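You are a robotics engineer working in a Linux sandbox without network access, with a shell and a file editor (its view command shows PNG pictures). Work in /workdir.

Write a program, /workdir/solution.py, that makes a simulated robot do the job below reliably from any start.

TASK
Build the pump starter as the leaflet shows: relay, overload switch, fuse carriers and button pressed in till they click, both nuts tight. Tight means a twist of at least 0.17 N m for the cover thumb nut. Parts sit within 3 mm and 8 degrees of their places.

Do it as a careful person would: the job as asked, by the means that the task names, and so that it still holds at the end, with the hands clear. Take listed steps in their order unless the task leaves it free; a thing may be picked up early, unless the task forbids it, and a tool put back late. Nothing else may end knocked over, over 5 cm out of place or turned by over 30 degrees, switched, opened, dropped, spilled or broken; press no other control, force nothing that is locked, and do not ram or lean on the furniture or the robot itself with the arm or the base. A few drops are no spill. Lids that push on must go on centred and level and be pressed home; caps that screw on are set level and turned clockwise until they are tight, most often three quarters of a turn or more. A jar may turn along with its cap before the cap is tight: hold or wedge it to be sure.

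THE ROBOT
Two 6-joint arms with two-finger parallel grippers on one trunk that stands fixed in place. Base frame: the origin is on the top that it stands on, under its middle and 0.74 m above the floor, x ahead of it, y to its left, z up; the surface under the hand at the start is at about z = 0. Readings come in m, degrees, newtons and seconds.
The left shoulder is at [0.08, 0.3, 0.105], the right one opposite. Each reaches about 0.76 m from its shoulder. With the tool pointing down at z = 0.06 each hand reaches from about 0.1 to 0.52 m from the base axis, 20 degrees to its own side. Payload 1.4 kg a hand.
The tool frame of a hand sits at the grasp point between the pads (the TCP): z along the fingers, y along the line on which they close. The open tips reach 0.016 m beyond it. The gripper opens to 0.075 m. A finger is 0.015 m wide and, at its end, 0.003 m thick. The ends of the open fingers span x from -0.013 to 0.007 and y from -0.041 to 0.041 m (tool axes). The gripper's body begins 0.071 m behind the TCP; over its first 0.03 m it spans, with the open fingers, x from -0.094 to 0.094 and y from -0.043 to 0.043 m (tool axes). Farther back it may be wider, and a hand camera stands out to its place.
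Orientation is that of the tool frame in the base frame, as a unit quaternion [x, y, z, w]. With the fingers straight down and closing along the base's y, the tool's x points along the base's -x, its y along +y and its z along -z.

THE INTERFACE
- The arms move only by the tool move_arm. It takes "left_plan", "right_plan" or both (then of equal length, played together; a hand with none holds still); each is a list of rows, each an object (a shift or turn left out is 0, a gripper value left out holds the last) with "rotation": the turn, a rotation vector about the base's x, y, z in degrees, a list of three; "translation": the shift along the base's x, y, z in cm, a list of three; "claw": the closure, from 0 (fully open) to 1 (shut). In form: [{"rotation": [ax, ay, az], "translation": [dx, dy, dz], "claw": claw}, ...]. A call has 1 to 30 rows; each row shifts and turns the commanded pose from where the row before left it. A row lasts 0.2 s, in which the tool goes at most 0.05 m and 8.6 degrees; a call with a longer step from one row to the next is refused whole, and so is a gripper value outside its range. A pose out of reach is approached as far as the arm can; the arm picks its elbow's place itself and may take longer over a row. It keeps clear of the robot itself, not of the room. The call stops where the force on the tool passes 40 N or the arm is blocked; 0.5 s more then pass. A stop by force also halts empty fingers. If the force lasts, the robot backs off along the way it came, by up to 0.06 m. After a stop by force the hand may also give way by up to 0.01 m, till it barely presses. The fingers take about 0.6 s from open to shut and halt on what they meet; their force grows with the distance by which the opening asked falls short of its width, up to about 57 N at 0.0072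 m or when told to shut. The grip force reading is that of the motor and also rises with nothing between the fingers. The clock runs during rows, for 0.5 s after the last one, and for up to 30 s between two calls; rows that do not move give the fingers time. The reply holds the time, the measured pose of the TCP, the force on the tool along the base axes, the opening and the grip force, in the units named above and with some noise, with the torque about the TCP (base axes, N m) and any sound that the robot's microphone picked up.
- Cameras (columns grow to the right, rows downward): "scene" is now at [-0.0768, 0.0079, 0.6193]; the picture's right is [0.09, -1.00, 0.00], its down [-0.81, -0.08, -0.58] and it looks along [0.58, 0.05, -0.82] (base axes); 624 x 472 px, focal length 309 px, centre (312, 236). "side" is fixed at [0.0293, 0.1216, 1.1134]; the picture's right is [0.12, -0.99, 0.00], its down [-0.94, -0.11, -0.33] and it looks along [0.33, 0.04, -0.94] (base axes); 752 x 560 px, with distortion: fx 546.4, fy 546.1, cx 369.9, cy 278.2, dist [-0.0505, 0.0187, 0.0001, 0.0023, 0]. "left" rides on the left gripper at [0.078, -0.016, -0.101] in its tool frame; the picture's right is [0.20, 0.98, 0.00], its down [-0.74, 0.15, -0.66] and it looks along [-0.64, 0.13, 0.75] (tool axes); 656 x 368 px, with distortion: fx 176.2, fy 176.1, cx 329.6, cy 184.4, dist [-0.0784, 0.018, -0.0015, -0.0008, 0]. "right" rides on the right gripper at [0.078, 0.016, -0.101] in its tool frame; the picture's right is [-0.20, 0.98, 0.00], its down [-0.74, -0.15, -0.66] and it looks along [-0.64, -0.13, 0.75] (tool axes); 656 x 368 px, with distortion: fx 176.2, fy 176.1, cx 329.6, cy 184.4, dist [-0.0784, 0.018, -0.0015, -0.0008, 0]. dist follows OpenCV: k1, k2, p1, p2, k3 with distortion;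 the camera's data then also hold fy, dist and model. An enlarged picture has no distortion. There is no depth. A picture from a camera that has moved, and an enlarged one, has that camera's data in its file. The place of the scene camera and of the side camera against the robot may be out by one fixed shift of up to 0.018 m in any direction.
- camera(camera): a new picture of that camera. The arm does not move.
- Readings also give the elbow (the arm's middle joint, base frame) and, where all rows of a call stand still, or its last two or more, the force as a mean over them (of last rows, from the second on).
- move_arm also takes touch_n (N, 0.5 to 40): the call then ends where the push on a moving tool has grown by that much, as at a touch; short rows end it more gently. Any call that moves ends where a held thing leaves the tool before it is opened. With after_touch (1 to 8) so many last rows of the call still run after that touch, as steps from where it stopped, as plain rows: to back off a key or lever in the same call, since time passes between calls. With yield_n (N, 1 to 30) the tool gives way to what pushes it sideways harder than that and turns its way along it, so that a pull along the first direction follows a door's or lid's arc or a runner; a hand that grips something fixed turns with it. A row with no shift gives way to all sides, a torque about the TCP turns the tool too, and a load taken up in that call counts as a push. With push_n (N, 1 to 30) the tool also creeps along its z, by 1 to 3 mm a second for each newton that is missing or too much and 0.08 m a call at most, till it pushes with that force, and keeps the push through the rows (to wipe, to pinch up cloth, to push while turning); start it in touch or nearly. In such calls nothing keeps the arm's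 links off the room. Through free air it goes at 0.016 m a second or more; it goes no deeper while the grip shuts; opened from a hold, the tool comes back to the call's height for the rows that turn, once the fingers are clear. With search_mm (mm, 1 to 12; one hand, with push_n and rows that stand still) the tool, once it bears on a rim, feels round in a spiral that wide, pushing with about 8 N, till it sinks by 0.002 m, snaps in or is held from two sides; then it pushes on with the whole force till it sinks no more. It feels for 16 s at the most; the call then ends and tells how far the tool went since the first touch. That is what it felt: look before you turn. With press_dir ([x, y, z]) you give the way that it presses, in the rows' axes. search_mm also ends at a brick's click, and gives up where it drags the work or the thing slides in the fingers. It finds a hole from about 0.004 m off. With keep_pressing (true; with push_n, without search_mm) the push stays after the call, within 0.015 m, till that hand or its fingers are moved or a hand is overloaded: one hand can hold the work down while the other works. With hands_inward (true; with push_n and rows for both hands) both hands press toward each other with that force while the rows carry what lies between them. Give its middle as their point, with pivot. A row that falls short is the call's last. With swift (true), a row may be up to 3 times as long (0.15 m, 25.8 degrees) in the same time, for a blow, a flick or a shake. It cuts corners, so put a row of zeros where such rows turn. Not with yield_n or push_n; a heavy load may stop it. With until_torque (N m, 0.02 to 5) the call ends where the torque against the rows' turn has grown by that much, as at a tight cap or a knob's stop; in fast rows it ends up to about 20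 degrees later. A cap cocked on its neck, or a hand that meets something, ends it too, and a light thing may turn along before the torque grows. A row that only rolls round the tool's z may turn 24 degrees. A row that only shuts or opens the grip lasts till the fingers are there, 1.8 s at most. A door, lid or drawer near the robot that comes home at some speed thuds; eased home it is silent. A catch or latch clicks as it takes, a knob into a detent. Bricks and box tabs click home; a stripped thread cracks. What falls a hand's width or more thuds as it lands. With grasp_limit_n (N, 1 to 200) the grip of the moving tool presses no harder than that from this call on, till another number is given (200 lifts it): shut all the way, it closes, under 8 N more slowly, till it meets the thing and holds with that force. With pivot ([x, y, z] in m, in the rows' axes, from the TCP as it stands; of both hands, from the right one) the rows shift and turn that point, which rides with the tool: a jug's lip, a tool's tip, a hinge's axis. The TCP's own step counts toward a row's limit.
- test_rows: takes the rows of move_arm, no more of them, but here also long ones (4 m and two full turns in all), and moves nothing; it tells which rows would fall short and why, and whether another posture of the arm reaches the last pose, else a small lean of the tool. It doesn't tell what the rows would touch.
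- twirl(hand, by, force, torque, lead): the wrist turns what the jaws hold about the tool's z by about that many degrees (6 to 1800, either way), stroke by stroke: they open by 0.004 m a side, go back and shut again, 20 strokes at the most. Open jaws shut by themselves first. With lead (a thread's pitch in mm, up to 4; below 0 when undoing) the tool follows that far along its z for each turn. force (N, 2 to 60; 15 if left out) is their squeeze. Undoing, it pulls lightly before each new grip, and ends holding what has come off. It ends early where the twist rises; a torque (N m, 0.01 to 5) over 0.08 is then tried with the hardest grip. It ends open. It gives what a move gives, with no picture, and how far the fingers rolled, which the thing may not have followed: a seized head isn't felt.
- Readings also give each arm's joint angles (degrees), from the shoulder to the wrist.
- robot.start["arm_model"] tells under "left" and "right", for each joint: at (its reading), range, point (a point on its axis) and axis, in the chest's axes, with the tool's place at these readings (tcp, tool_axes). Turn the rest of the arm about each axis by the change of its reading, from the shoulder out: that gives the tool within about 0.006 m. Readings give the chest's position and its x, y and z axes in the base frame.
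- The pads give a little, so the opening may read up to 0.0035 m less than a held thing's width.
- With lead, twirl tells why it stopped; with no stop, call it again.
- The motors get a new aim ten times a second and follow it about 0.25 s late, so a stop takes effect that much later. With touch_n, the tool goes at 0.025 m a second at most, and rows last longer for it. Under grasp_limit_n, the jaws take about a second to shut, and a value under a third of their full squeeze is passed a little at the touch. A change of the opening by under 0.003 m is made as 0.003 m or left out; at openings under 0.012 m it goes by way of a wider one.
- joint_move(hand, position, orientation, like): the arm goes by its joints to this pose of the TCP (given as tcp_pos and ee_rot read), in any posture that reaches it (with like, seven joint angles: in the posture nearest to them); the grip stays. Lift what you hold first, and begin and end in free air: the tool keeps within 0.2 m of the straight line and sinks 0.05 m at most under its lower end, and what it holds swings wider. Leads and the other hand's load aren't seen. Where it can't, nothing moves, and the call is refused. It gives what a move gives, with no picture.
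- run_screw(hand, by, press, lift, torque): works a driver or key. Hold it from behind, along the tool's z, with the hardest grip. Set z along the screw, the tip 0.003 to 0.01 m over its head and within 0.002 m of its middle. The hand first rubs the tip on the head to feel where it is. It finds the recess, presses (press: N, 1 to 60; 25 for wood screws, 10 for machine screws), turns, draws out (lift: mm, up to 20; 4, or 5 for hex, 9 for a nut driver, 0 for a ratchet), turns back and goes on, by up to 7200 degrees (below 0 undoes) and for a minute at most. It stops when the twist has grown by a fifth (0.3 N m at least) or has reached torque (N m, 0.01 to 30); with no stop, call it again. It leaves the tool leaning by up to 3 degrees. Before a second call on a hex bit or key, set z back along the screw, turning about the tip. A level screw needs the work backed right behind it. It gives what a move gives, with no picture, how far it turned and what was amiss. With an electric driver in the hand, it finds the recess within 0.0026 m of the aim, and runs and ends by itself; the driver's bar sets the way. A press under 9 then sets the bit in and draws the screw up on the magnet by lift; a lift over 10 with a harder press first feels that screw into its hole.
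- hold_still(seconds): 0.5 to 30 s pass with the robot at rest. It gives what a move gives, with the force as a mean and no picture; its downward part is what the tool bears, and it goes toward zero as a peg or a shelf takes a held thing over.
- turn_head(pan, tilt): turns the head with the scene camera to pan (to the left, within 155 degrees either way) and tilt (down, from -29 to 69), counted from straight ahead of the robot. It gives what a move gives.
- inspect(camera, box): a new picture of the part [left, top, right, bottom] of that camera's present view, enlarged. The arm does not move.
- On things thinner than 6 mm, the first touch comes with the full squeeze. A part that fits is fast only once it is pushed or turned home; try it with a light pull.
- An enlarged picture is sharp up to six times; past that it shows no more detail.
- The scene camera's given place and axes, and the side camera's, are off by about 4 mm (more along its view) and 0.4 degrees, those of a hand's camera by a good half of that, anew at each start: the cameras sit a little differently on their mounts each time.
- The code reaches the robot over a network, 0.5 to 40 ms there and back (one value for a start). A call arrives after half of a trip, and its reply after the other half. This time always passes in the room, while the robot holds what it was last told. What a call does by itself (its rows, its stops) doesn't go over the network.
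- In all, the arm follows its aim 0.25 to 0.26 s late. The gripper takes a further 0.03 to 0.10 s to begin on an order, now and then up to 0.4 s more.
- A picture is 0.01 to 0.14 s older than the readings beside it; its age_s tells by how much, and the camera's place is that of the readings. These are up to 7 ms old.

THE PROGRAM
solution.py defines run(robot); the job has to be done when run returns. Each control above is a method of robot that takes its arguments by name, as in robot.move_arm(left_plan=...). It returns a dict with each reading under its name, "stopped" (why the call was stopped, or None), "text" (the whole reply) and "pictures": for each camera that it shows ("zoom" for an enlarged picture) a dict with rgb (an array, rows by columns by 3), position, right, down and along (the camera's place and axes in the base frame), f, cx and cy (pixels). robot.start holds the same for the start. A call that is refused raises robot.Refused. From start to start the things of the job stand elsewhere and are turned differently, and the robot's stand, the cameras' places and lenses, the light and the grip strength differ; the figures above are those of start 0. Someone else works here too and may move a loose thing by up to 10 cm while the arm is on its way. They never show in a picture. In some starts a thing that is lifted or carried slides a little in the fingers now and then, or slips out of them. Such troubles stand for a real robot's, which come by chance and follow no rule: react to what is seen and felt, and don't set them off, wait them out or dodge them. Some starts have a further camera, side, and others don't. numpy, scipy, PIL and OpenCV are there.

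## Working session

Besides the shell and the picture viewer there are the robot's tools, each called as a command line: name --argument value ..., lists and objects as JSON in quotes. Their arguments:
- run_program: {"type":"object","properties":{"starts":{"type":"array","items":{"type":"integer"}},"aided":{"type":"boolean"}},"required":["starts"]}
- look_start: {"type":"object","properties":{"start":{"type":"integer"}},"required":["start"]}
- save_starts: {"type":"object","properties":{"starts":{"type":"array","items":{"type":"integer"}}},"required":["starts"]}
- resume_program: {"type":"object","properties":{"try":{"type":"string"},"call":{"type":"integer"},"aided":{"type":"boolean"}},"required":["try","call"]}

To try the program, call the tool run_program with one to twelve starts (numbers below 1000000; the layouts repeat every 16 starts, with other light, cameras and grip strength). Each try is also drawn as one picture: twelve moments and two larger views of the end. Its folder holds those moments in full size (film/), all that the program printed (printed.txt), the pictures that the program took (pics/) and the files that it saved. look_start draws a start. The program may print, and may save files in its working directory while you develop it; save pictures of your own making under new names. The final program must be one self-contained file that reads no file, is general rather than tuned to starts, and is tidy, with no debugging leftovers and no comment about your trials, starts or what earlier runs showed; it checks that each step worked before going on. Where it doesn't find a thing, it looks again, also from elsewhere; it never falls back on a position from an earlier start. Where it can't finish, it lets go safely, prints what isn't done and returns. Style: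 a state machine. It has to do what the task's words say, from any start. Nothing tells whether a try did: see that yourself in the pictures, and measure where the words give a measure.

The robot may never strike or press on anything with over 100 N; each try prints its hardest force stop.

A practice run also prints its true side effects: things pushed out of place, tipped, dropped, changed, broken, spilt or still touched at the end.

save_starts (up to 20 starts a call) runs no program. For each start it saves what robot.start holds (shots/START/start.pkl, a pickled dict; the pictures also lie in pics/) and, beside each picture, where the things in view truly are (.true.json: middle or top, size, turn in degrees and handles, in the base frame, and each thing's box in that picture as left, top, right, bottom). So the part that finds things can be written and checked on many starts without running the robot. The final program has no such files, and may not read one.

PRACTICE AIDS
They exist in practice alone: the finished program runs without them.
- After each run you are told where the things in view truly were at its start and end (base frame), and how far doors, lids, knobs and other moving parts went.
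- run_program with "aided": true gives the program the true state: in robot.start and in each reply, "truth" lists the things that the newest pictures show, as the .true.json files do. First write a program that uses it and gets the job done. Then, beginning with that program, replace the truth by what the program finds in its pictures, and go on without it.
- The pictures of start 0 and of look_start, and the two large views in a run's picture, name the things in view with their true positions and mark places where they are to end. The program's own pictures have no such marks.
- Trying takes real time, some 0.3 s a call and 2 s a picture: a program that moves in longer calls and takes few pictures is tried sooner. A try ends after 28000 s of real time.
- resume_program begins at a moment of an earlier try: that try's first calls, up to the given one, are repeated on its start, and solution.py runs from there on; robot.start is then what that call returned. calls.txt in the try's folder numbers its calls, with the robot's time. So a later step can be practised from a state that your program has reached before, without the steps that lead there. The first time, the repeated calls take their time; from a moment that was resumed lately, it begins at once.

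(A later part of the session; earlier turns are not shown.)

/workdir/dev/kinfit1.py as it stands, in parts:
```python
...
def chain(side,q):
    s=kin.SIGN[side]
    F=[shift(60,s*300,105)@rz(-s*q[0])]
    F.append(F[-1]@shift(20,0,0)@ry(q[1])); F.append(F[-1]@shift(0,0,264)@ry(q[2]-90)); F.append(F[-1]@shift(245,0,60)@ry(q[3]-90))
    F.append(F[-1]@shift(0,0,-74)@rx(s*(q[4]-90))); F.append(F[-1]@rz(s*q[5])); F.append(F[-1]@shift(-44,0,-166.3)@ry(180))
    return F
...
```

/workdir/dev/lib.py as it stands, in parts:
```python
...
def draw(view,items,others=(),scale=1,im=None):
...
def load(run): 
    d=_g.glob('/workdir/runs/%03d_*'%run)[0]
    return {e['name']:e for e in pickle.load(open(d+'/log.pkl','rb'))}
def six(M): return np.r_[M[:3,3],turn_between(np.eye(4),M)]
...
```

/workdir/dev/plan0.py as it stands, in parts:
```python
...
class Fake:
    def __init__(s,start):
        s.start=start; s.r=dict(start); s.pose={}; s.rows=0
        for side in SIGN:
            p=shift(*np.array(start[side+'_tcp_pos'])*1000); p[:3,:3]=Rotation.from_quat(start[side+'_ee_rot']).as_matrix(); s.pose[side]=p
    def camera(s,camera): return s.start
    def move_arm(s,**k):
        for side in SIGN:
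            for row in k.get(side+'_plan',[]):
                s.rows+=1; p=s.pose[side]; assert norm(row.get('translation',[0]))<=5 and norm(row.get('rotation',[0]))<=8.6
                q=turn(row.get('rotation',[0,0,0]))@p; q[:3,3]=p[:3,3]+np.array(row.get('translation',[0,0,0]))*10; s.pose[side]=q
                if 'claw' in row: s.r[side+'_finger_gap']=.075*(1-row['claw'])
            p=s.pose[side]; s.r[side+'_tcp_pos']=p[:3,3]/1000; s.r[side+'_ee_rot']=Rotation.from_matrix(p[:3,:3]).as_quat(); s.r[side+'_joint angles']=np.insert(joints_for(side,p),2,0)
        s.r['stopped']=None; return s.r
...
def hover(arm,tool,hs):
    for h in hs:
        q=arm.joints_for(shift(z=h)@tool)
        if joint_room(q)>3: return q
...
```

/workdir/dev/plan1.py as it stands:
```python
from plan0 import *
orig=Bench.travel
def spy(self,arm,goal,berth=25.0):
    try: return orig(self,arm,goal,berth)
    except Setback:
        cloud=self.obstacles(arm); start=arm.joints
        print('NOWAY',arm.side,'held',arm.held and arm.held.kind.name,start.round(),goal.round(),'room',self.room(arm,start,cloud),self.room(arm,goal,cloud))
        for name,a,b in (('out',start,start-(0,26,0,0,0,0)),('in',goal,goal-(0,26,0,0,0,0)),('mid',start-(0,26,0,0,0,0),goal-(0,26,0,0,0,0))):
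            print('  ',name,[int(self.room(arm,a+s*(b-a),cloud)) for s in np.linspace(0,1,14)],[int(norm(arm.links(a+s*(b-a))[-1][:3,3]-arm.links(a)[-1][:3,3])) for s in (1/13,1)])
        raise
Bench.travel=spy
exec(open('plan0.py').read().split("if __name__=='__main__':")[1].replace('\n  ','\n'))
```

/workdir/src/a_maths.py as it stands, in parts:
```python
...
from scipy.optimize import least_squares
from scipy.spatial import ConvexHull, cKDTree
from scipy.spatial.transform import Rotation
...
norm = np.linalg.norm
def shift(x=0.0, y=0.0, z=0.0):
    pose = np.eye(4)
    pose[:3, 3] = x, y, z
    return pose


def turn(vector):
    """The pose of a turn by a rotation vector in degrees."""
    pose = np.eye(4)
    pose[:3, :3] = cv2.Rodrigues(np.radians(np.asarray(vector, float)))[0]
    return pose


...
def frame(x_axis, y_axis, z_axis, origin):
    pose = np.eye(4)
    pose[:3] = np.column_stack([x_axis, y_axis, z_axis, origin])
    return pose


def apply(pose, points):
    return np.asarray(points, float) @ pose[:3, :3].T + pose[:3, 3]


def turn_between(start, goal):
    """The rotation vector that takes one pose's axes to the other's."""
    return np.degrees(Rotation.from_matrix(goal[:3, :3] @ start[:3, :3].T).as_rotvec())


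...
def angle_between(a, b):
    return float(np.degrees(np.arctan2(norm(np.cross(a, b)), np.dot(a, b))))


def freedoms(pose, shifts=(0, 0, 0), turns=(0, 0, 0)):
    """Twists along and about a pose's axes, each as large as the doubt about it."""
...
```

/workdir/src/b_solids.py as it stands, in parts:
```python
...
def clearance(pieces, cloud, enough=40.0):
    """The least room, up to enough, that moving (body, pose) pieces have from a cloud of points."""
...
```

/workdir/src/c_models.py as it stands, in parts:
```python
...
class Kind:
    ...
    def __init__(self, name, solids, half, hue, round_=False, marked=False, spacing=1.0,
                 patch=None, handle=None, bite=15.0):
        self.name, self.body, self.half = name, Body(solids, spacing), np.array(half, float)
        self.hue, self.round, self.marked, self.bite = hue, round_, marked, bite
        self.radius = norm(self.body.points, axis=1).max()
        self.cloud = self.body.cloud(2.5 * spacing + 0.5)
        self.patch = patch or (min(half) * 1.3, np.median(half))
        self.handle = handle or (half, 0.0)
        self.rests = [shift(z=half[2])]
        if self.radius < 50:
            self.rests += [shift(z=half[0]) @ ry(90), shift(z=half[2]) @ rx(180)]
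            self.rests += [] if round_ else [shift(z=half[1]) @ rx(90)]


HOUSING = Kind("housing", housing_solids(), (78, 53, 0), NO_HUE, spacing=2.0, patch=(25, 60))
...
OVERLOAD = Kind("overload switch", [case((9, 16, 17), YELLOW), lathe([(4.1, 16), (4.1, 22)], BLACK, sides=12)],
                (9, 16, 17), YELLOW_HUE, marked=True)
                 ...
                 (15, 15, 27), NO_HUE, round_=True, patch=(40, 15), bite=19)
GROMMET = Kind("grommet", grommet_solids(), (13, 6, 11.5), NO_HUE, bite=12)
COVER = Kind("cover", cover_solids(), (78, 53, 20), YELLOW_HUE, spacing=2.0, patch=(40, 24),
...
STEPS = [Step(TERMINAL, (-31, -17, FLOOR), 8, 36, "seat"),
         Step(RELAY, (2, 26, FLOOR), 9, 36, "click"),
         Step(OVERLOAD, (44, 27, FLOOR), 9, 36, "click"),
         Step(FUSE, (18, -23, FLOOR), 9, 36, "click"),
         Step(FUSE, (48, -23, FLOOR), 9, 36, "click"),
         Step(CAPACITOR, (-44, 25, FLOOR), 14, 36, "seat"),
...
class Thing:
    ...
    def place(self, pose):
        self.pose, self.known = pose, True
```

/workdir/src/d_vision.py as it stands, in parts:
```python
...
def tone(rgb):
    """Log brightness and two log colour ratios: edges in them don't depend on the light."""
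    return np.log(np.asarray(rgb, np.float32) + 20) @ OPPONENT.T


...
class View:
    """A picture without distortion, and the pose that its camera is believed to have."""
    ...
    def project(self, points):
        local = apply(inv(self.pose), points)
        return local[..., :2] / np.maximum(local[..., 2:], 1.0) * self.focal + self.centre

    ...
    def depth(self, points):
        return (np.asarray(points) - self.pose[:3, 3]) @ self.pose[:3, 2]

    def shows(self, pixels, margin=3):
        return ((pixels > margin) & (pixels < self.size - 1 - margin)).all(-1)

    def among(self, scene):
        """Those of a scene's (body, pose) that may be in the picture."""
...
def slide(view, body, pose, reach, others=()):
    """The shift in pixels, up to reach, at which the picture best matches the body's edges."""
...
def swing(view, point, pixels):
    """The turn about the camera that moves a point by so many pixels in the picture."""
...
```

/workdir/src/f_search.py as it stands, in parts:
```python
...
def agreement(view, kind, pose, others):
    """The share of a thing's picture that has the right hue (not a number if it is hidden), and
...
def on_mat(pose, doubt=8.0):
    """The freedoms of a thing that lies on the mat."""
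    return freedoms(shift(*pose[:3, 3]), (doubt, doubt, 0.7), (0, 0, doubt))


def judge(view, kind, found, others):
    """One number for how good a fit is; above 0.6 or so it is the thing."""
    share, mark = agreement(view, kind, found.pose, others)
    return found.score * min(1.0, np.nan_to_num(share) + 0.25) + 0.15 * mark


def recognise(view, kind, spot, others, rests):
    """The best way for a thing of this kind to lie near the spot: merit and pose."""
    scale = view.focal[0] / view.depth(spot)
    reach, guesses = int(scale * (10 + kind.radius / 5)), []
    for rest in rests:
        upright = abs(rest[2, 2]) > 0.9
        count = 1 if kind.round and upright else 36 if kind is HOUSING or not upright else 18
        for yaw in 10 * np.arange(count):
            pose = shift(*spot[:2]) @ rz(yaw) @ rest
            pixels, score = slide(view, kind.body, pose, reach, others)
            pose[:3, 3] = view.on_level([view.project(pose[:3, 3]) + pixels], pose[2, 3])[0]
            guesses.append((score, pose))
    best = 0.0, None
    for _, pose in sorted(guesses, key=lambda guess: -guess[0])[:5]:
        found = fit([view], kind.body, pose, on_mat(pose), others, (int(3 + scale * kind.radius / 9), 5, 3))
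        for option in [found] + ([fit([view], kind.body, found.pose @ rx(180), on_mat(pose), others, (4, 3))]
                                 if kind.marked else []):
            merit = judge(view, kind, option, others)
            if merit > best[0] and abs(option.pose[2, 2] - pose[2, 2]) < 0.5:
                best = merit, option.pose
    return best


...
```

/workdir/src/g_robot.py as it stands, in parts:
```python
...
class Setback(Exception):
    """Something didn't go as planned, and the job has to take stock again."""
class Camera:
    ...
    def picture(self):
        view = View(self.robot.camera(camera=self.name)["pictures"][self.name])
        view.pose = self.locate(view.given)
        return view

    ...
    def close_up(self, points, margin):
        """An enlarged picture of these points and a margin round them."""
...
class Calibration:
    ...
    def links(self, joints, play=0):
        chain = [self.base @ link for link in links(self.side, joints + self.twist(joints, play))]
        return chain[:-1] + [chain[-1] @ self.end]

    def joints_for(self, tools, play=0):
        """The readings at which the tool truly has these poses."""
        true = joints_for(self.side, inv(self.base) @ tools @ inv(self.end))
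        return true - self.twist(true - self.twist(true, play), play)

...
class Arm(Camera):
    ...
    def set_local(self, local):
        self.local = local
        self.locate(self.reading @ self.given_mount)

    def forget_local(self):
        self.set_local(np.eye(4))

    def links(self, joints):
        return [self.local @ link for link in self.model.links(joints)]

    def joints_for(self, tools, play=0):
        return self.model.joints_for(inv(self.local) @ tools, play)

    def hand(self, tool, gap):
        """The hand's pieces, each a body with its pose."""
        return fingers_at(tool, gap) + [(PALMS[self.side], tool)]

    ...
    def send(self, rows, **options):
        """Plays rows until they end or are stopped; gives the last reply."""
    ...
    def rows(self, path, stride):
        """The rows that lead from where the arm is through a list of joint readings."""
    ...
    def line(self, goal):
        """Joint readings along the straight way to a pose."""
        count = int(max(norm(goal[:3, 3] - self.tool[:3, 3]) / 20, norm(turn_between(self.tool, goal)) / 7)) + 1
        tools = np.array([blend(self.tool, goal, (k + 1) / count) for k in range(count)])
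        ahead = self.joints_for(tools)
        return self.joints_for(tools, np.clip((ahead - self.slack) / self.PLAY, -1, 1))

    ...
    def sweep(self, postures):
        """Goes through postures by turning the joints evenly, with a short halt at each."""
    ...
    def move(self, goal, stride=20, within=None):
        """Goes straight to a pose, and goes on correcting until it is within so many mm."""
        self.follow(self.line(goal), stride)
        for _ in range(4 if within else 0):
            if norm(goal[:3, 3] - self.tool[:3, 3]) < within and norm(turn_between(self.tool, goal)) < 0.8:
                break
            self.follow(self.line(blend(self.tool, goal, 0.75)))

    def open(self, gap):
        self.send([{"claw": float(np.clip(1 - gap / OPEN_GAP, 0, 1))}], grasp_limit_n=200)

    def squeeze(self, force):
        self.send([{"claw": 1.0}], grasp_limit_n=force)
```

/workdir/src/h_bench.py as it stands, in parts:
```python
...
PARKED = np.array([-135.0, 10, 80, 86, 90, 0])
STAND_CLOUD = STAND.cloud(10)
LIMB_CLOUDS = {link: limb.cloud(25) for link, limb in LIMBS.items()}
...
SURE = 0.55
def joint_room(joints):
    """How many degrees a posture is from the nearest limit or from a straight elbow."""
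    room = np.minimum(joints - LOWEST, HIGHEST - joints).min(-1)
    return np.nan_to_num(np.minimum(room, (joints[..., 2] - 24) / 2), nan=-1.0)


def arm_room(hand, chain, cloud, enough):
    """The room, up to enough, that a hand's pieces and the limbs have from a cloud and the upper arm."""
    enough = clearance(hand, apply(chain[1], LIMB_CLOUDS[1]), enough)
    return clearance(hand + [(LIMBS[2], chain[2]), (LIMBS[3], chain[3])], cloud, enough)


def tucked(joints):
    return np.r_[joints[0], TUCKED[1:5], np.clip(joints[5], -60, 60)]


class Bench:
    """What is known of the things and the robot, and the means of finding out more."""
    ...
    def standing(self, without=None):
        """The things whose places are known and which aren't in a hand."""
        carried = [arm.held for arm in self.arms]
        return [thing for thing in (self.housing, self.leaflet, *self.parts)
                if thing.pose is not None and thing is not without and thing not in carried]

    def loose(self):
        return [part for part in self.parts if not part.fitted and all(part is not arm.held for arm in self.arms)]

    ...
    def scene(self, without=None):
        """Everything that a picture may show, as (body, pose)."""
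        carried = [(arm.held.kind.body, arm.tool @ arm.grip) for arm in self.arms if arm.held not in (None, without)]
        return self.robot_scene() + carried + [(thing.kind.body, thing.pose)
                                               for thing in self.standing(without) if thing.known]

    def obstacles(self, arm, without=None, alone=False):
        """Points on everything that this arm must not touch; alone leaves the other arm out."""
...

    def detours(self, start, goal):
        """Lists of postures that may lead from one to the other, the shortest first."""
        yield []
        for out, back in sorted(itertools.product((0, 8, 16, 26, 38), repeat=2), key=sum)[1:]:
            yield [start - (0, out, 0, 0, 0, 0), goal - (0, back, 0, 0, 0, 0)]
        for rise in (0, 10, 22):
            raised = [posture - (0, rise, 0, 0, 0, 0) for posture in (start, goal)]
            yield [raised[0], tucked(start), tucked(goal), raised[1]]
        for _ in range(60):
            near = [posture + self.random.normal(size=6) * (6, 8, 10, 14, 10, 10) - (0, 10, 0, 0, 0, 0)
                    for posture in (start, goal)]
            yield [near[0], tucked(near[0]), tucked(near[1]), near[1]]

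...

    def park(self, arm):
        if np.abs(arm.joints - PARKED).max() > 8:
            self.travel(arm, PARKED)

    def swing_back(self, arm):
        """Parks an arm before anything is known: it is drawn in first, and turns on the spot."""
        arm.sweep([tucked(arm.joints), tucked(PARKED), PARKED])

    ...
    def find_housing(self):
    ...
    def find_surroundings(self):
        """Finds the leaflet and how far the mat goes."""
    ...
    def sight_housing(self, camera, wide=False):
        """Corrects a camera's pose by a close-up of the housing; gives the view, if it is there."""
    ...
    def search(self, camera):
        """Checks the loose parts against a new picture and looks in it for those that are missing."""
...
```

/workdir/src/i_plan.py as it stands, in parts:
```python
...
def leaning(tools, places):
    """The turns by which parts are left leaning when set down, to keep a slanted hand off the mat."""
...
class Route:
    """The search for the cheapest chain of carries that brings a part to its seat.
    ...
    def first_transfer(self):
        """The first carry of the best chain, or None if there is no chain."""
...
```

```bash
cd /workdir && python - <<'E'
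import re
p='src/h_bench.py'; s=open(p).read()
a=s.index('    def detours(self'); b=s.index('    def park(self')
new='''    def waypoints(self, arm, end):
        """Postures that may lead away from this one: straight up, lifted back, drawn in, at random."""
        tool = arm.links(end)[-1]
        above = [end, *arm.joints_for(np.array([shift(z=rise) @ tool for rise in (25, 55, 90)]))]
        lifted = [posture - (0, back, 0, 0, 0, 0) for posture in above for back in (0, 12, 28)]
        near = end - (0, 12, 0, 0, 0, 0) + self.random.normal(size=(30, 6)) * (10, 10, 12, 16, 14, 20)
        return [*lifted[1:], tucked(end), tucked(end) - (0, 15, 15, 0, 0, 0), *near]

    def way(self, arm, goal, berth, widening):
        """The shortest list of postures to the goal on which the room widens up to berth, or None."""
        cloud, nodes = self.obstacles(arm), [arm.joints, goal]
        ends = [(arm.links(end)[-1][:3, 3], self.room(arm, end, cloud)) for end in nodes]
        nodes = np.array(nodes + [via for end in nodes for via in self.waypoints(arm, end) if joint_room(via) > 2])
        lengths = np.abs(nodes[:, None] - nodes) @ LEVERS + 150

        @functools.cache
        def room_at(a, b, share):
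            joints = nodes[a] + share * (nodes[b] - nodes[a])
            here = arm.links(joints)[-1][:3, 3]
            needed = min(berth, *(min(0.8 * room, room - 1.5) + widening * norm(here - end) for end, room in ends))
            return self.room(arm, joints, cloud), needed

        def clear(a, b):
            for node in (a, b):
                if np.less(*room_at(node, node, 0.0)):
                    lengths[node] = lengths[:, node] = np.inf
            share = 0.0
            while share < 1 and np.isfinite(lengths[a, b]):
                room, needed = room_at(a, b, share)
                if room < needed:
                    lengths[a, b] = lengths[b, a] = np.inf
                share += max(room - needed / 2, 6) / (lengths[a, b] - 149)
            return np.isfinite(lengths[a, b])

        for _ in range(250):
            onward, path = dijkstra(lengths, indices=1, return_predecessors=True)[1], [0]
            if onward[0] < 0:
                break
            while path[-1] != 1:
                path.append(onward[path[-1]])
            if all(clear(*sorted(pair)) for pair in zip(path, path[1:])):
                return nodes[path[1:]]
        return None

    def travel(self, arm, goal, berth=28.0):
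        """Takes the arm to a posture by a way on which it touches nothing."""
        for other in self.arms:
            if other is not arm and goal is not PARKED:
                self.park(other)
        for share, widening in ((1.0, 0.15), (0.75, 0.08), (0.55, 0.04)):
            postures = self.way(arm, goal, berth * share, widening)
            if postures is not None:
                return arm.sweep(postures)
        raise Setback(f"there is no free way for the {arm.side} arm")

'''
s=s[:a]+new+s[b:]
s=s.replace('STAND_CLOUD = ','LEVERS = np.array([10, 10, 8, 5.5, 4, 2.5])  # mm that the hand may move for a degree of each joint\nSTAND_CLOUD = ',1)
open(p,'w').write(s)
p='src/a_maths.py'; s=open(p).read()
s=s.replace('from scipy.spatial import Convex','from scipy.sparse.csgraph import dijkstra\nfrom scipy.spatial import Convex')
open(p,'w').write(s)
E
cd dev; export OMP_NUM_THREADS=1 OPENBLAS_NUM_THREADS=1; (timeout 550 python plan1.py 0,1,2,3,4,5,6,7 0 > /tmp/p0.txt 2>&1 &  timeout 550 python plan1.py 8,9,10,11,12,13,14,15 1 > /tmp/p1.txt 2>&1; wait); cat /tmp/p0.txt /tmp/p1.txt | cut -c1-250
```

```text
NOWAY right held None [-135.   10.   80.   86.   90.   -0.] [ 91.  36.  64.  79.  90. -59.] room 62.846545161026825 32.4714237539214
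   out [62, 62, 62, 62, 62, 62, 62, 62, 62, 62, 62, 62, 62, 62] [9, 124]
   in [32, 41, 40, 39, 50, 50, 49, 49, 49, 50, 48, 37, 34, 33] [13, 177]
   mid [62, 67, 70, 50, 14, 9, 0, 9, 26, 50, 70, 70, 70, 33] [66, 568]
0 0 term:l8/0 rela:l20l/0 over:l34ll/0 fuse:l20l/0 fuse:l38lr(NOWAY)/0 capa:l8/12 grom:l9/12 grom:l9/12 cove:l9/12 thum:l8/12 thum:l11/0 butt:l13/24 45s travel 21s rows 741
1 0 term:l8/0 rela:l25l/0 over:l35ll/0 fuse:l20l/0 fuse:l26l/32 capa:l8/0 grom:l8/0 grom:l8/0 cove:l9/12 thum:l8/0 thum:r11/12 butt:l9/12 33s travel 7s rows 816
2 0 term:l12/12 rela:r31rr/12 over:l25r/0 fuse:l21r/0 fuse:FAIL capa:l11/24 grom:r8/0 grom:l10/12 cove:r9/12 thum:r8/12 thum:r8/12 butt:r9/12 32s travel 7s rows 1150
3 0 term:l10/12 rela:r34lr/12 over:l36lr/0 fuse:r20r/0 fuse:l26r/32 capa:l11/24 grom:r8/0 grom:l9/12 cove:r9/12 thum:r8/12 thum:r8/12 butt:r9/12 36s travel 7s rows 1315
4 0 term:l8/0 rela:l30ll/12 over:l35rr/0 fuse:l20r/0 fuse:r30l/11 capa:r8/0 grom:r8/0 grom:r8/12 cove:r9/12 thum:r8/12 thum:r8/12 butt:r9/12 46s travel 17s rows 970
5 0 term:l8/0 rela:l20l/0 over:l35ll/0 fuse:l20l/0 fuse:l28l/32 capa:l8/12 grom:l8/0 grom:l8/0 cove:r19l/12 thum:l8/12 thum:r19/32 butt:l9/12 52s travel 14s rows 919
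6 0 term:l8/0 rela:l24l/0 over:l23l/0 fuse:l26l/0 fuse:l37lr/11 capa:l8/0 grom:l8/0 grom:r17/32 cove:l9/12 thum:l8/0 thum:l8/0 butt:l11/24 33s travel 15s rows 999
7 0 term:r12/24 rela:l32lr/12 over:l42lr/0 fuse:l21r/0 fuse:l40lr/32 capa:r9/11 grom:r8/0 grom:r8/0 cove:r9/12 thum:r8/12 thum:r9/12 butt:r10/11 60s travel 29s rows 1250
8 1 term:l15/12 rela:l20r/0 over:l21r/0 fuse:l25r/0 fuse:l41lr/32 capa:r8/0 grom:l8/12 grom:l9/12 cove:r9/12 thum:r10/12 thum:r11/24 butt:r9/12 37s travel 7s rows 1144
9 1 term:l8/0 rela:r21r/12 over:r22r/12 fuse:l21l/12 fuse:l41ll/32 capa:l8/12 grom:l8/0 grom:l8/12 cove:r11/24 thum:r11/24 thum:r8/12 butt:r11/12 58s travel 24s rows 847
10 1 term:l19l/12 rela:r31rr/0 over:r36lr/0 fuse:l20r/0 fuse:l27r/32 capa:r11/11 grom:r8/0 grom:l8/12 cove:r9/12 thum:r8/12 thum:r8/12 butt:r9/12 40s travel 9s rows 1226
11 1 term:r9/0 rela:r20r/0 over:r35rr/0 fuse:r35rr/0 fuse:l41lr/32 capa:r8/12 grom:r8/0 grom:r8/0 cove:r9/12 thum:r8/12 thum:r9/12 butt:r9/12 49s travel 24s rows 936
12 1 term:r8/0 rela:r29rr/0 over:l20r/0 fuse:r20r/0 fuse:l41rr/32 capa:r8/0 grom:r8/12 grom:r14/32 cove:r9/12 thum:r8/12 thum:r11/0 butt:r9/12 45s travel 13s rows 1006
13 1 term:l11/12 rela:l21r/0 over:r28r/0 fuse:l20r/0 fuse:l27r/32 capa:r11/11 grom:l8/12 grom:r10/12 cove:r9/12 thum:r8/12 thum:r8/12 butt:r10/11 44s travel 19s rows 1046
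14 1 term:l8/0 rela:r31rl/0 over:l37ll/12 fuse:r20l/0 fuse:l42ll/32 capa:l8/0 grom:l8/0 grom:l8/0 cove:r11/24 thum:l8/12 thum:r8/12 butt:l9/12 70s travel 32s rows 1284
15 1 term:l11/12 rela:r33rr/0 over:l20r/0 fuse:l35lr/0 fuse:l41lr/32 capa:r8/12 grom:r8/0 grom:r10/12 cove:r9/12 thum:r8/12 thum:r8/12 butt:r9/12 35s travel 7s rows 1069
```

```bash
cd /workdir && cat >> src/h_bench.py <<'E'

    def sight_part(self, arm, part):
        """Measures a loose part and its neighbours from close by, and the hand's height by it."""
        kind, pose = part.kind, part.pose
        view = arm.close_up(pose[:3, 3], kind.radius + 30)
        others = view.among(self.scene(part))
        scale = view.focal[0] / view.depth(pose[:3, 3])
        pose = swing(view, pose[:3, 3], slide(view, kind.body, pose, int(9 * scale), others)[0]) @ pose
        pose = shift(*pose[:3, 3]) @ shift(*-part.pose[:3, 3]) @ part.pose
        merit, pose = refit(view, kind, pose, freedoms(shift(*pose[:3, 3]), (4, 4, 1.5), (0.4, 0.4, 6)), others)
        if merit < SURE:
            return False
        resting = settled(kind, pose)
        arm.set_local(shift(z=resting[2, 3] - pose[2, 3]) @ arm.local)
        part.place(resting)
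        view.pose = arm.pose
        for other in self.loose():
            if other is not part and other.known and view.shows(view.project(other.pose[:3, 3])):
                merit, pose = refit(view, other.kind, other.pose, on_mat(other.pose, 4), view.among(self.scene(other)))
                if merit > SURE:
                    other.place(settled(other.kind, pose))
        return True

    def load_in(self, view, arm, doubt):
        """Measures in a view how the part sits in the fingers; tells whether that succeeded."""
        kind, pose = arm.held.kind, arm.tool @ arm.grip
        pads = frame(*arm.tool[:3, :3].T, pose[:3, 3])
        twists = freedoms(pads, (doubt, 0.4, doubt), (1, 2 * doubt, 1))
        merit, pose = refit(view, kind, pose, twists, view.among(self.scene(arm.held)), doubt + 1)
        if merit > SURE:
            arm.grip = inv(arm.tool) @ pose
        return merit > SURE

    def sight_load(self, arm):
        view = arm.close_up(apply(arm.tool @ arm.grip, arm.held.kind.body.points), 12)
        return self.load_in(view, arm, 2.5) or self.load_in(view, arm, 8)

    def sight_seat(self, arm, seat):
        """Measures the held part and the housing round its seat in one picture."""
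        points = arm.held.kind.body.points
        view = arm.close_up(np.vstack([apply(arm.tool @ arm.grip, points), apply(seat, points)]), 32)
        found = self.housing_in(view)
        if found.score > 0.55 and found.count > 100:
            arm.set_local(self.housing.pose @ inv(found.pose) @ arm.local)
            view.pose = arm.pose
        return self.load_in(view, arm, 1.0)
E
python - <<'E'
p='/workdir/src/f_search.py'; s=open(p).read()
a=s.index('def recognise(')
s=s[:a]+'''def settled(kind, pose):
    """The pose in which a thing rests on the mat on the side that is lowest in this pose."""
    axis = np.abs(pose[2, :3]).argmax()
    up = pose[:3, axis] * np.sign(pose[2, axis])
    if kind.round and axis < 2:
        up = Z - pose[:3, 2] * pose[2, 2]
    rest = turn(np.cross(up, Z) / (norm(np.cross(up, Z)) + 1e-12) * angle_between(up, Z)) @ pose
    rest[:3, 3] = *pose[:2, 3], kind.half[axis]
    return rest


def refit(view, kind, pose, twists, others, reach=4.0):
    """The merit and pose of a thing within reach of a pose, with its label or knob at either end."""
    scale = view.focal[0] / view.depth(pose[:3, 3])
    found = fit([view], kind.body, pose, twists, others, [int(scale * size) + 3 for size in (reach, reach / 3, 0)])
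    merit = judge(view, kind, found, others)
    if kind.marked and agreement(view, kind, found.pose, others)[1] < 0.3:
        turned = fit([view], kind.body, found.pose @ rx(180), twists, others, (4, 3))
        if judge(view, kind, turned, others) > merit + 0.08:
            return judge(view, kind, turned, others), turned.pose
    return merit, found.pose


'''+s[a:]
open(p,'w').write(s)
p='/workdir/src/h_bench.py'; s=open(p).read()
s=s.replace('''    def park(self, arm):''','''    def hover(self, arm, tool, heights):
        """Takes the tool over a pose, to the first of these heights that is well within reach."""
        postures = arm.joints_for(np.array([shift(z=height) @ tool for height in heights]))
        room = np.minimum(joint_room(postures), 6)
        if room.max() < 1:
            raise Setback("a pose is out of reach")
        self.travel(arm, postures[room.argmax()])

    def park(self, arm):''')
s=s.replace('tucked(end) - (0, 15, 15, 0, 0, 0), *near]','tucked(end) - (0, 15, 15, 0, 0, 0), tucked(end) - (0, 30, -15, 0, 0, 0), *near]')
open(p,'w').write(s)
E
cat > src/j_job.py <<'E'
# --------------------------------------------------------------------------------------------
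# The job
# --------------------------------------------------------------------------------------------

HOVER = (55, 45, PICK_LIFT)
PATIENCE = 25


class Job:
    """The state machine. Each state is a method that gives the next state, or None at the end."""

    def __init__(self, robot):
        self.robot = robot
        self.bench = Bench(robot, [step.kind for step in STEPS])
        self.todo = list(STEPS)
        self.part = self.transfer = self.arm = None
        self.shunned, self.setbacks = [], 0

    @property
    def step(self):
        return self.todo[0]

    def run(self, state):
        while state:
            try:
                state = state()
            except (Setback, self.robot.Refused) as trouble:
                print(f"Setback: {trouble}")
                self.setbacks += 1
                state = self.recover

    def survey(self):
        """Gets the arms out of the way and finds the housing and the parts."""
        bench = self.bench
        for arm in bench.arms:
            bench.swing_back(arm)
        if not bench.find_housing():
            raise Setback("the housing is not in sight")
        bench.find_surroundings()
        bench.search(bench.head)
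        return self.calibrate

    def calibrate(self):
        for arm in self.bench.arms:
            if not self.bench.calibrate(arm):
                raise Setback(f"the {arm.side} hand's camera doesn't find the housing")
        return self.choose

    def choose(self):
        """Decides on the next carry."""
        if not self.todo:
            return self.finish
        bench, step = self.bench, self.step
        carrier = next((arm for arm in bench.arms if arm.held), None)
        parts = [carrier.held] if carrier else [part for part in bench.loose() if part.kind is step.kind and part.known]
        if not parts:
            return self.look_round
        for arm in bench.arms:
            if arm is not carrier:
                arm.forget_local()
        options = [(Route(bench, step, part, carrier, self.shunned).first_transfer(), part) for part in parts]
        options = [option for option in options if option[0]]
        if not options:
            raise Setback(f"there is no way to bring the {step.kind.name} to its place")
        self.transfer, self.part = min(options, key=lambda option: option[0].cost)
        self.arm = self.transfer.arm
        if not carrier:
            return self.approach
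        return self.present if self.transfer.final else self.set_down

    def look_round(self):
        bench = self.bench
        for arm in bench.arms:
            bench.park(arm)
        bench.search(bench.head)
        if not any(part.kind is self.step.kind and part.known for part in bench.loose()):
            raise Setback(f"no {self.step.kind.name} is in sight")
        return self.choose

    def approach(self):
        """Goes over the part and measures it from there."""
        bench, arm, part, transfer = self.bench, self.arm, self.part, self.transfer
        arm.open(transfer.width + PICK_SPREAD)
        expected = part.pose
        bench.hover(arm, expected @ transfer.grasp, HOVER)
        bench.search(arm)
        if part.known and not bench.sight_part(arm, part):
            part.known = False
            bench.search(arm)
            return self.choose
        tool = part.pose @ transfer.grasp
        joints = arm.joints_for(tool)
        if (not part.known or norm(part.pose[:3, 3] - expected[:3, 3]) > 15 or joint_room(joints) < 2
                or norm(turn_between(expected, part.pose)) > 25
                or arm_room(arm.hand(tool, arm.gap), arm.links(joints), bench.obstacles(arm, part), 2.0) < 1):
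            return self.choose
        return self.grip

    def grip(self):
        """Takes the part up and measures how it sits in the fingers."""
        bench, arm, part, transfer = self.bench, self.arm, self.part, self.transfer
        tool = part.pose @ transfer.grasp
        arm.move(shift(z=PICK_LIFT - 8) @ tool)
        arm.move(tool, 10, within=1.5)
        arm.squeeze(part.kind.squeeze)
        if not -5 < arm.gap - transfer.width < 2:
            raise Setback(f"the fingers missed the {part.kind.name}")
        arm.held, arm.grip = part, inv(arm.tool) @ part.pose
        arm.grip[1, 3] = 0
        arm.move(shift(z=PICK_LIFT) @ arm.tool, 10)
        if not bench.sight_load(arm):
            raise Setback(f"the {part.kind.name} can't be made out in the fingers")
        return self.choose

    def set_down(self):
        """Leaves the part on the mat, to take it up again another way."""
        bench, arm, part, target = self.bench, self.arm, self.part, self.transfer.target
        arm.forget_local()
        bench.hover(arm, leaning(target @ inv(arm.grip), target) @ target @ inv(arm.grip), HOVER)
        bench.search(arm)
        bench.sight_load(arm)
        tool = leaning(target @ inv(arm.grip), target) @ target @ inv(arm.grip)
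        arm.move(shift(z=8) @ tool, 15)
        arm.move(shift(z=-1) @ tool, 3)
        arm.open(arm.gap + PICK_SPREAD)
        arm.held = None
        part.place(settled(part.kind, arm.tool @ arm.grip))
        arm.move(shift(z=PICK_LIFT) @ arm.tool, 15)
        if not bench.sight_part(arm, part):
            part.known = False
            bench.search(arm)
        return self.choose

    def present(self):
        """Brings the part to just above its seat."""
        bench, arm, step, target = self.bench, self.arm, self.step, self.transfer.target
        arm.forget_local()
        bench.hover(arm, target @ inv(arm.grip), (step.lift + 25, step.lift + 12, step.lift))
        bench.sight_housing(arm)
        if not bench.sight_load(arm):
            raise Setback(f"the {step.kind.name} can't be made out in the fingers")
        arm.move(shift(z=step.lift) @ target @ inv(arm.grip), within=1.5)
        arm.move(shift(z=step.entry + 5) @ target @ inv(arm.grip), 8)
        bench.sight_seat(arm, target)
        return self.insert

    def height(self):
        """How far the held part is above its seat."""
        return (self.arm.tool @ self.arm.grip)[2, 3] - self.transfer.target[2, 3]

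    def insert(self):
        """Lowers the part into its seat."""
        bench, arm, step, target = self.bench, self.arm, self.step, self.transfer.target
        for attempt in range(4):
            arm.move(shift(z=step.entry + 3) @ target @ inv(arm.grip), within=0.8)
            arm.send(arm.rows(arm.line(shift(z=step.entry - 8) @ target @ inv(arm.grip)), 2))
            print("height", self.height())
            if self.height() < step.entry - 3:
                return self.press
            arm.move(shift(z=5) @ arm.tool)
            bench.sight_seat(arm, target)
        raise Setback(f"the {step.kind.name} doesn't go into its seat")

    def press(self):
        arm = self.arm
        for force in (8, 16, 28):
            reply = arm.send([{}] * 8, push_n=force, press_dir=[0, 0, -1])
            print("height", self.height())
            if "click" in reply["text"].lower() or self.step.finish == "seat" and self.height() < 1:
                break
        return self.release

    def release(self):
        bench, arm, part = self.bench, self.arm, self.part
        arm.open(self.transfer.width + SEAT_SPREAD + 2)
        arm.held, part.fitted = None, True
        part.place(self.transfer.target)
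        arm.move(shift(z=25) @ arm.tool, 10)
        return self.check

    def check(self):
        bench, arm, part = self.bench, self.arm, self.part
        bench.sight_housing(arm)
        view = arm.close_up(part.pose[:3, 3], part.kind.radius + 25)
        merit, pose = refit(view, part.kind, part.pose, freedoms(part.pose, (0.3, 0.3, 3), (1, 1, 1)), view.among(bench.scene(part)))
        print("seated", merit, six(inv(part.pose) @ pose))
        self.todo.pop(0)
        self.shunned = []
        return self.choose

    def recover(self):
        return None

    def finish(self):
        for arm in self.bench.arms:
            self.bench.park(arm)


def run(robot):
    job = Job(robot)
    job.run(job.survey)
E
python - <<'E'
p='/workdir/src/c_models.py'; s=open(p).read()
s=s.replace("patch=None, handle=None, bite=15.0):","patch=None, handle=None, bite=15.0, squeeze=45.0):")
s=s.replace("self.hue, self.round, self.marked, self.bite = hue, round_, marked, bite","self.hue, self.round, self.marked, self.bite, self.squeeze = hue, round_, marked, bite, squeeze")
s=s.replace("NO_HUE, bite=12)","NO_HUE, bite=12, squeeze=25)")
open(p,'w').write(s)
E
cat > dev/harness.py <<'E'
"""dev harness: logs calls, draws fits, pickles the job at every state for resume_program"""
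import lib, io, re, traceback
from lib import *
class Spy:
    def __init__(s,robot,n=0):
        s._r=robot; s.start=robot.start; s.Refused=robot.Refused; s.n=n; s.t0=time.time(); s.job=None; s.verbose=True; s.last=None
    def __getattr__(s,name):
        f=getattr(s._r,name)
        def call(**k):
            s.n+=1; r=f(**k); s.last=r
            if name in('camera','inspect'): return r
            side='left' if 'left_plan' in k or k.get('hand')=='left' else 'right'; rows=k.get(side+'_plan',[])
            tot=np.sum([x.get('translation',[0,0,0]) for x in rows],0)*10 if rows else ''
            opts={a:b for a,b in k.items() if 'plan' not in a}
            snd=[l for l in r['text'].splitlines() if not re.match(r'(time|left_|right_|chest|head pan)',l)]
            print('   #%d %s %s n=%d'%(s.n,name[:5],side[0],len(rows)),np.round(tot,1) if rows else '',[x['claw'] for x in rows if 'claw' in x][-1:] or '',opts or '','-> t%.0f'%r['time'],np.array(r[side+'_tcp_pos'])*1000,'F',r.get(side+'_mean force') or r[side+'_force'],'T',r[side+'_wrist_torque'],'g%.1f/%.0f'%(r[side+'_finger_gap']*1000,r[side+'_finger_force']),r['stopped'] or '',' '.join(snd))
            return r
        return call
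def named():
    d={}
    for k,v in vars(lib).items():
        if isinstance(v,(Kind,Body)): d[k]=v
    d.update({'STEP%d'%i:s for i,s in enumerate(STEPS)}); return d
def dump(obj,path):
    ids={id(v):k for k,v in named().items()}
    class P(pickle.Pickler):
        def persistent_id(s,o): return 'robot' if isinstance(o,Spy) else ids.get(id(o))
    P(open(path,'wb')).dump(obj)
def undump(path,robot=None):
    d=named(); d['robot']=robot
    class U(pickle.Unpickler):
        def persistent_load(s,k): return d[k]
    return U(open(path,'rb')).load()
def slim(view):
    v=View.__new__(View); v.__dict__.update(view.__dict__); v.tones=None; v.blurred={}; return v
def fat(v):
    v.tones=cv2.GaussianBlur(tone(v.rgb),(0,0),0.8); return v
def watch(spy,keep=True):
    os.makedirs('fits',exist_ok=True); cnt=[0]
    def note(name,view,kind,start,pose,merit,others,extra=''):
        cnt[0]+=1; tag='fits/%04d_%d_%s'%(spy.n,cnt[0]%10,name)
        print('      fit',tag[5:],'%.2f'%merit,six(inv(start)@pose),extra)
        cv2.imwrite(tag+'.jpg',draw(view,[(kind.body,pose)],others))
        if keep: dump(dict(view=slim(view),kind=kind,start=start,pose=pose,merit=merit,others=[(b,p) for b,p in others if any(b is x for x in FINGERS.values())],
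                      things=[(t.kind,t.pose) for t in spy.job.bench.standing() if t.known],arms=[(a.side,a.tool,a.gap,a.held and a.held.kind,a.grip) for a in spy.job.bench.arms]),tag+'.pkl')
    r0=lib.refit
    def refit(view,kind,pose,twists,others,*a,**k):
        m,p=r0(view,kind,pose,twists,others,*a,**k); note(kind.name[:5].strip(),view,kind,pose,p,m,others); return m,p
    lib.refit=refit
    h0=Bench.housing_in
    def housing_in(b,view,*a,**k):
        f=h0(b,view,*a,**k); note('hous',view,HOUSING,b.housing.pose,f.pose,f.score,view.among(b.scene(b.housing)),f.count); return f
    Bench.housing_in=housing_in
def go(robot,resume=None,state=None,until=None,patch=None,keep=True):
    spy=Spy(robot); os.makedirs('st',exist_ok=True)
    try:
        if resume:
            run,call=resume; f=sorted(glob.glob('/workdir/runs/%s*/st/%04d_*.pkl'%(run,call)))[-1]
            job,name=undump(f,spy); spy.n=call; name=state or name
        else: job=Job(spy); name='survey'
        spy.job=job; watch(spy,keep); k=[0]
        if patch: patch(job)
        for sname in STATES:
            def wrap(fn,sname):
                def w(self):
                    k[0]+=1
                    print('[%d] %.0fs %s'%(spy.n,time.time()-spy.t0,sname.upper()),self.todo and self.step.kind.name,
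                          '%s cost %.0f final %s tilt %.0f'%(self.arm.side,self.transfer.cost,self.transfer.final,angle_between(self.transfer.grasp[:3,2],-Z)) if sname in('approach','present','set_down') else '',flush=True)
                    dump((self,sname),'st/%04d_%03d.pkl'%(spy.n,k[0]))
                    if until and until(self,sname): return None
                    return fn(self)
                return w
            setattr(Job,sname,wrap(getattr(Job,sname),sname))
        job.run(getattr(job,name))
    except Exception: print(traceback.format_exc())
    print('END %.0fs calls %d'%(time.time()-spy.t0,spy.n)); print(' '*2500)
import glob
STATES=[n for n in 'survey calibrate choose look_round approach grip set_down present insert press tighten release check recover finish give_up tap take_out review'.split() if hasattr(Job,n)]
E
cat > solution.py <<'E'
import sys; sys.path.insert(0,'/workdir/dev')
from harness import *
def run(robot):
    go(robot,until=lambda job,name: job.step.kind is OVERLOAD)
E
cd dev && python -c "import harness"
```

```text
(no output)
```

run_program --starts '[0]'

```text
start 0: the program ran to its end; ended at 71 s after 41 calls; force stops 0; side effects: none; picture: runs/011_start0/film.png
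truly, at the start (base frame, m): run capacitor middle [0.505, 0.277, 0.031], turned 12.0 degrees; terminal block middle [0.397, 0.207, 0.011], turned 154.0 degrees; cable grommet middle [0.504, 0.134, 0.011], turned -146.0 degrees; cable grommet middle [0.459, 0.109, 0.011], turned 121.0 degrees; starter cover middle [0.24, -0.116, 0.032], turned -131.0 degrees; start relay middle [0.385, 0.335, 0.011], turned 153.0 degrees; overload switch middle [0.341, 0.422, 0.009], turned -15.0 degrees; fuse carrier middle [0.473, 0.224, 0.007], turned -145.0 degrees; fuse carrier middle [0.286, 0.261, 0.007], turned 115.0 degrees; cover thumb nut middle [0.394, 0.038, 0.009], turned -100.0 degrees; cover thumb nut middle [0.367, -0.025, 0.009], turned 103.0 degrees; stop button middle [0.194, 0.087, 0.008], turned 29.0 degrees; leaflet middle [0.522, -0.148, 0.133], turned -133.0 degrees
truly, at the end (base frame, m): run capacitor middle [0.505, 0.277, 0.031], turned 12.0 degrees; terminal block middle [0.397, 0.207, 0.011], turned 154.0 degrees; cable grommet middle [0.504, 0.134, 0.011], turned -146.0 degrees; cable grommet middle [0.459, 0.109, 0.011], turned 121.0 degrees; starter cover middle [0.24, -0.116, 0.032], turned -131.0 degrees; start relay middle [0.385, 0.335, 0.011], turned 153.0 degrees; overload switch middle [0.341, 0.422, 0.009], turned -15.0 degrees; fuse carrier middle [0.473, 0.224, 0.007], turned -145.0 degrees; fuse carrier middle [0.286, 0.261, 0.007], turned 115.0 degrees; cover thumb nut middle [0.394, 0.038, 0.009], turned -100.0 degrees; cover thumb nut middle [0.367, -0.025, 0.009], turned 103.0 degrees; stop button middle [0.194, 0.087, 0.008], turned 29.0 degrees
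```

```bash
cd /workdir/runs/011_start0; cut -c1-230 printed.txt | tail -42; tail -5 calls.txt
```

```text
[3] 3s SURVEY terminal block 
   #4 move_ l n=28 [-534.   204.2   61.1]   -> t6 [-141.2  500.2  181.8] F [1.2, -1.1, -1.6] T [0.02, 0.04, -0.04] g75.1/0  left joints allow a turn about the tool's z of: [120.0, -120.0]
   #5 move_ r n=25 [-432.2 -125.5   54. ]   -> t12 [-138.3 -499.9  182.4] F [5.1, 5.6, -4.5] T [0.03, -0.06, 0.03] g75.1/0  right joints allow a turn about the tool's z of: [120.0, -120.0]
[24] 56s CALIBRATE terminal block 
   #26 move_ l n=26 [ 342.2 -427.8  -32.6]   -> t32 [202.4  73.3 150.3] F [0.2, -0.4, -0.3] T [-0.06, 0.0, -0.01] g75.1/0  left joints allow a turn about the tool's z of: [120.0, -130.0]
      fit 0027_1_hous 0.81 [-20.51   3.13  -7.33  -2.42   1.58  -1.43] 2402
   #28 move_ l n=21 [261.7  97.2  60.3]   -> t38 [461.6 171.1 209. ] F [-3.4, -0.2, -1.7] T [0.09, -0.03, -0.01] g75.1/0  left joints allow a turn about the tool's z of: [210.0, -30.0]
      fit 0029_2_hous 0.78 [ 8.56 -1.52 -1.65 -1.98 -0.45 -0.05] 2887
   #30 move_ l n=6 [-135.6    6.2  -30.6]   -> t40 [328.6 175.2 180.2] F [1.4, -0.5, 1.0] T [-0.01, -0.04, 0.0] g75.1/0  left joints allow a turn about the tool's z of: [230.0, -20.0]
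      fit 0031_3_hous 0.76 [ 0.64 -1.51 -2.88 -0.86  0.02  0.15] 2632
   #32 move_ l n=26 [ 55.   35.9 -26.9]   -> t47 [382.2 211.8 152.5] F [-0.4, 0.1, -0.3] T [-0.06, -0.03, 0.01] g75.1/0  left joints allow a turn about the tool's z of: [30.0, -220.0]
      fit 0033_4_hous 0.75 [ 0.19  0.49 -0.09 -0.21  0.38 -0.12] 2109
   #34 move_ l n=23 [ -42.6 -116.    65.7]   -> t53 [340.3  97.4 217.9] F [5.9, 0.7, 4.0] T [0.06, 0.04, -0.07] g75.1/0  left joints allow a turn about the tool's z of: [220.0, -20.0]
      fit 0035_5_hous 0.78 [ 1.82  0.38  0.3   0.08 -0.08 -0.17] 2508
   #36 move_ l n=30 [-49.8  -1.9 -34.2]   -> t60 [291.1  94.  183.9] F [0.7, -1.8, 1.4] T [0.01, 0.15, 0.0] g75.1/0  left joints allow a turn about the tool's z of: [30.0, -210.0]
   #37 move_ l n=2 [-2.6 -4.9  3.2]   -> t61 [288.1  89.7 187.3] F [0.2, 1.2, 0.0] T [-0.03, 0.04, -0.05] g75.1/0  left joints allow a turn about the tool's z of: [30.0, -220.0]
      fit 0038_6_hous 0.76 [-0.85 -0.02  1.75 -0.29  0.14  0.2 ] 2536
   #40 move_ l n=30 [-294.2  493.2  -15.7]   -> t69 [ -7.5 581.5 171.7] F [1.8, -7.6, -6.2] T [0.06, -0.01, -0.11] g75.1/0  left joints allow a turn about the tool's z of: [100.0, -140.0]
   #41 move_ l n=8 [-135.3  -82.5   10.4]   -> t71 [-142.1  499.2  182.4] F [2.3, -1.7, -2.5] T [0.01, 0.01, -0.04] g75.1/0  left joints allow a turn about the tool's z of: [120.0, -120.0]
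Setback: there is no free way for the right arm
[41] 116s RECOVER terminal block 
END 116s calls 41
                                                                                                                                                                                                                                      
37 61.1 s move_arm
38 61.1 s inspect
39 61.9 s inspect
40 68.6 s move_arm
41 70.8 s move_arm
```

```bash
cd /workdir/dev && sed -i "s/(time|left_|right_|chest|head pan)/(time|left|right|chest|head pan)/" harness.py && cat > t.py <<'E'
from harness import *
job,name=undump(sorted(glob.glob('/workdir/runs/011*/st/0041*'))[-1]); b=job.bench; a=b.arms[1]; cloud=b.obstacles(a)
for q in ([-10,100,86],[-25,85,86],[-40,115,86],[-30,100,86],[-30,120,86],[-45,130,86],[-30,70,60],[-40,60,40],[-50,70,60],[-60,60,50],[-50,100,85]):
    print(q,a.links(np.r_[0,q,90,0])[-1][:3,3],[int(b.room(a,np.r_[j,q,90,0],cloud)) for j in range(-135,110,15)])
print(six(b.leaflet.pose))
E
python t.py
```

```text
[-10, 100, 86] [ 250.96 -300.    179.4 ] [32, 32, 32, 32, 32, 22, 23, 22, 32, 32, 32, 32, 32, 32, 32, 25, 4]
[-25, 85, 86] [ 248.44 -300.    292.61] [44, 44, 44, 44, 44, 44, 44, 44, 44, 44, 44, 44, 44, 44, 44, 44, 44]
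[-40, 115, 86] [ 167.04 -300.    185.06] [20, 20, 20, 20, 20, 20, 20, 20, 20, 20, 20, 20, 20, 20, 20, 20, 20]
[-30, 100, 86] [ 214.62 -300.    234.15] [32, 32, 32, 32, 32, 32, 32, 32, 32, 32, 32, 32, 32, 32, 32, 32, 32]
[-30, 120, 86] [ 164.42 -300.    148.93] [10, 10, 10, 10, 10, 10, 10, 10, 10, 10, 10, 10, 10, 10, 10, 10, 10]
[-45, 130, 86] [ 124.92 -300.    126.72] [-3, -3, -3, -3, -3, -3, -3, -3, -3, -3, -3, -3, -3, -3, -3, -3, -3]
[-30, 70, 60] [ 289.07 -300.    472.97] [70, 70, 70, 65, 61, 66, 54, 70, 70, 70, 70, 70, 70, 70, 70, 70, 70]
[-40, 60, 40] [ 165.63 -300.    639.82] [70, 70, 70, 45, 31, 32, 34, 70, 70, 70, 70, 70, 70, 70, 70, 70, 51]
[-50, 70, 60] [ 147.23 -300.    523.5 ] [70, 70, 70, 36, 4, 4, 28, 70, 70, 70, 70, 70, 70, 70, 70, 64, 39]
[-60, 60, 50] [  -2.36 -300.    601.87] [70, 70, 70, 18, -15, -15, 19, 70, 70, 70, 70, 70, 70, 70, 70, 54, 27]
[-50, 100, 85] [ 165.05 -300.    275.57] [32, 32, 32, 32, 14, 18, 23, 32, 32, 32, 32, 32, 32, 32, 32, 32, 32]
[ 442.19  -78.49    0.47   -0.     -0.   -132.62]
```

```bash
cd /workdir && python - <<'E'
p='/workdir/src/h_bench.py'; s=open(p).read()
s=s.replace("enough = clearance(hand, apply(chain[1], LIMB_CLOUDS[1]), enough)","enough = 2.5 * clearance(hand, apply(chain[1], LIMB_CLOUDS[1]), enough / 2.5)")
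s=s.replace("lengths = np.abs(nodes[:, None] - nodes) @ LEVERS + 150\n","lengths = np.abs(nodes[:, None] - nodes) @ LEVERS + 150\n        failures = np.zeros(len(nodes))\n")
s=s.replace("""                    lengths[a, b] = lengths[b, a] = np.inf
""","""                    lengths[a, b] = lengths[b, a] = np.inf
                    failures[[a, b]] += 1
""")
s=s.replace("""            onward, path = dijkstra(lengths, indices=1, return_predecessors=True)[1], [0]
""","""            costs = lengths + 100 * failures * (np.arange(len(nodes)) > 1)
            onward, path = dijkstra(costs, indices=1, return_predecessors=True)[1], [0]
""")
s=s.replace(", tucked(end) - (0, 30, -15, 0, 0, 0), *near]",", tucked(end) - (0, 20, 30, 20, 0, 0), *near]")
open(p,'w').write(s)
E
cd dev; export OMP_NUM_THREADS=1 OPENBLAS_NUM_THREADS=1; (timeout 550 python plan1.py 0,7 0 > /tmp/p0.txt 2>&1 &  timeout 550 python plan1.py 14,11 1 > /tmp/p1.txt 2>&1; wait); cat /tmp/p0.txt /tmp/p1.txt | cut -c1-250
```

```text
0 0 term:l8/0 rela:l20l/0 over:l34ll/0 fuse:l20l/0 fuse:l38lr/0 capa:l8/12 grom:l9/12 grom:l9/12 cove:l9/12 thum:l8/12 thum:l11/0 butt:l13/24 34s travel 12s rows 860
7 0 term:r12/24 rela:l32lr/12 over:l42lr/0 fuse:l21r/0 fuse:l40lr/32 capa:r9/11 grom:r8/0 grom:r8/0 cove:r9/12 thum:r8/12 thum:r9/12 butt:r10/11 43s travel 15s rows 1244
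14 1 term:l8/0 rela:r31rl/0 over:l37ll/12 fuse:r20l/0 fuse:l42ll/32 capa:l8/0 grom:l8/0 grom:l8/0 cove:r11/24 thum:l8/12 thum:r8/12 butt:l9/12 50s travel 14s rows 1269
11 1 term:r9/0 rela:r20r/0 over:r35rr/0 fuse:r24r/0 fuse:l41lr/32 capa:r8/12 grom:r8/0 grom:r8/0 cove:r9/12 thum:r8/12 thum:r9/12 butt:r9/12 32s travel 12s rows 894
```

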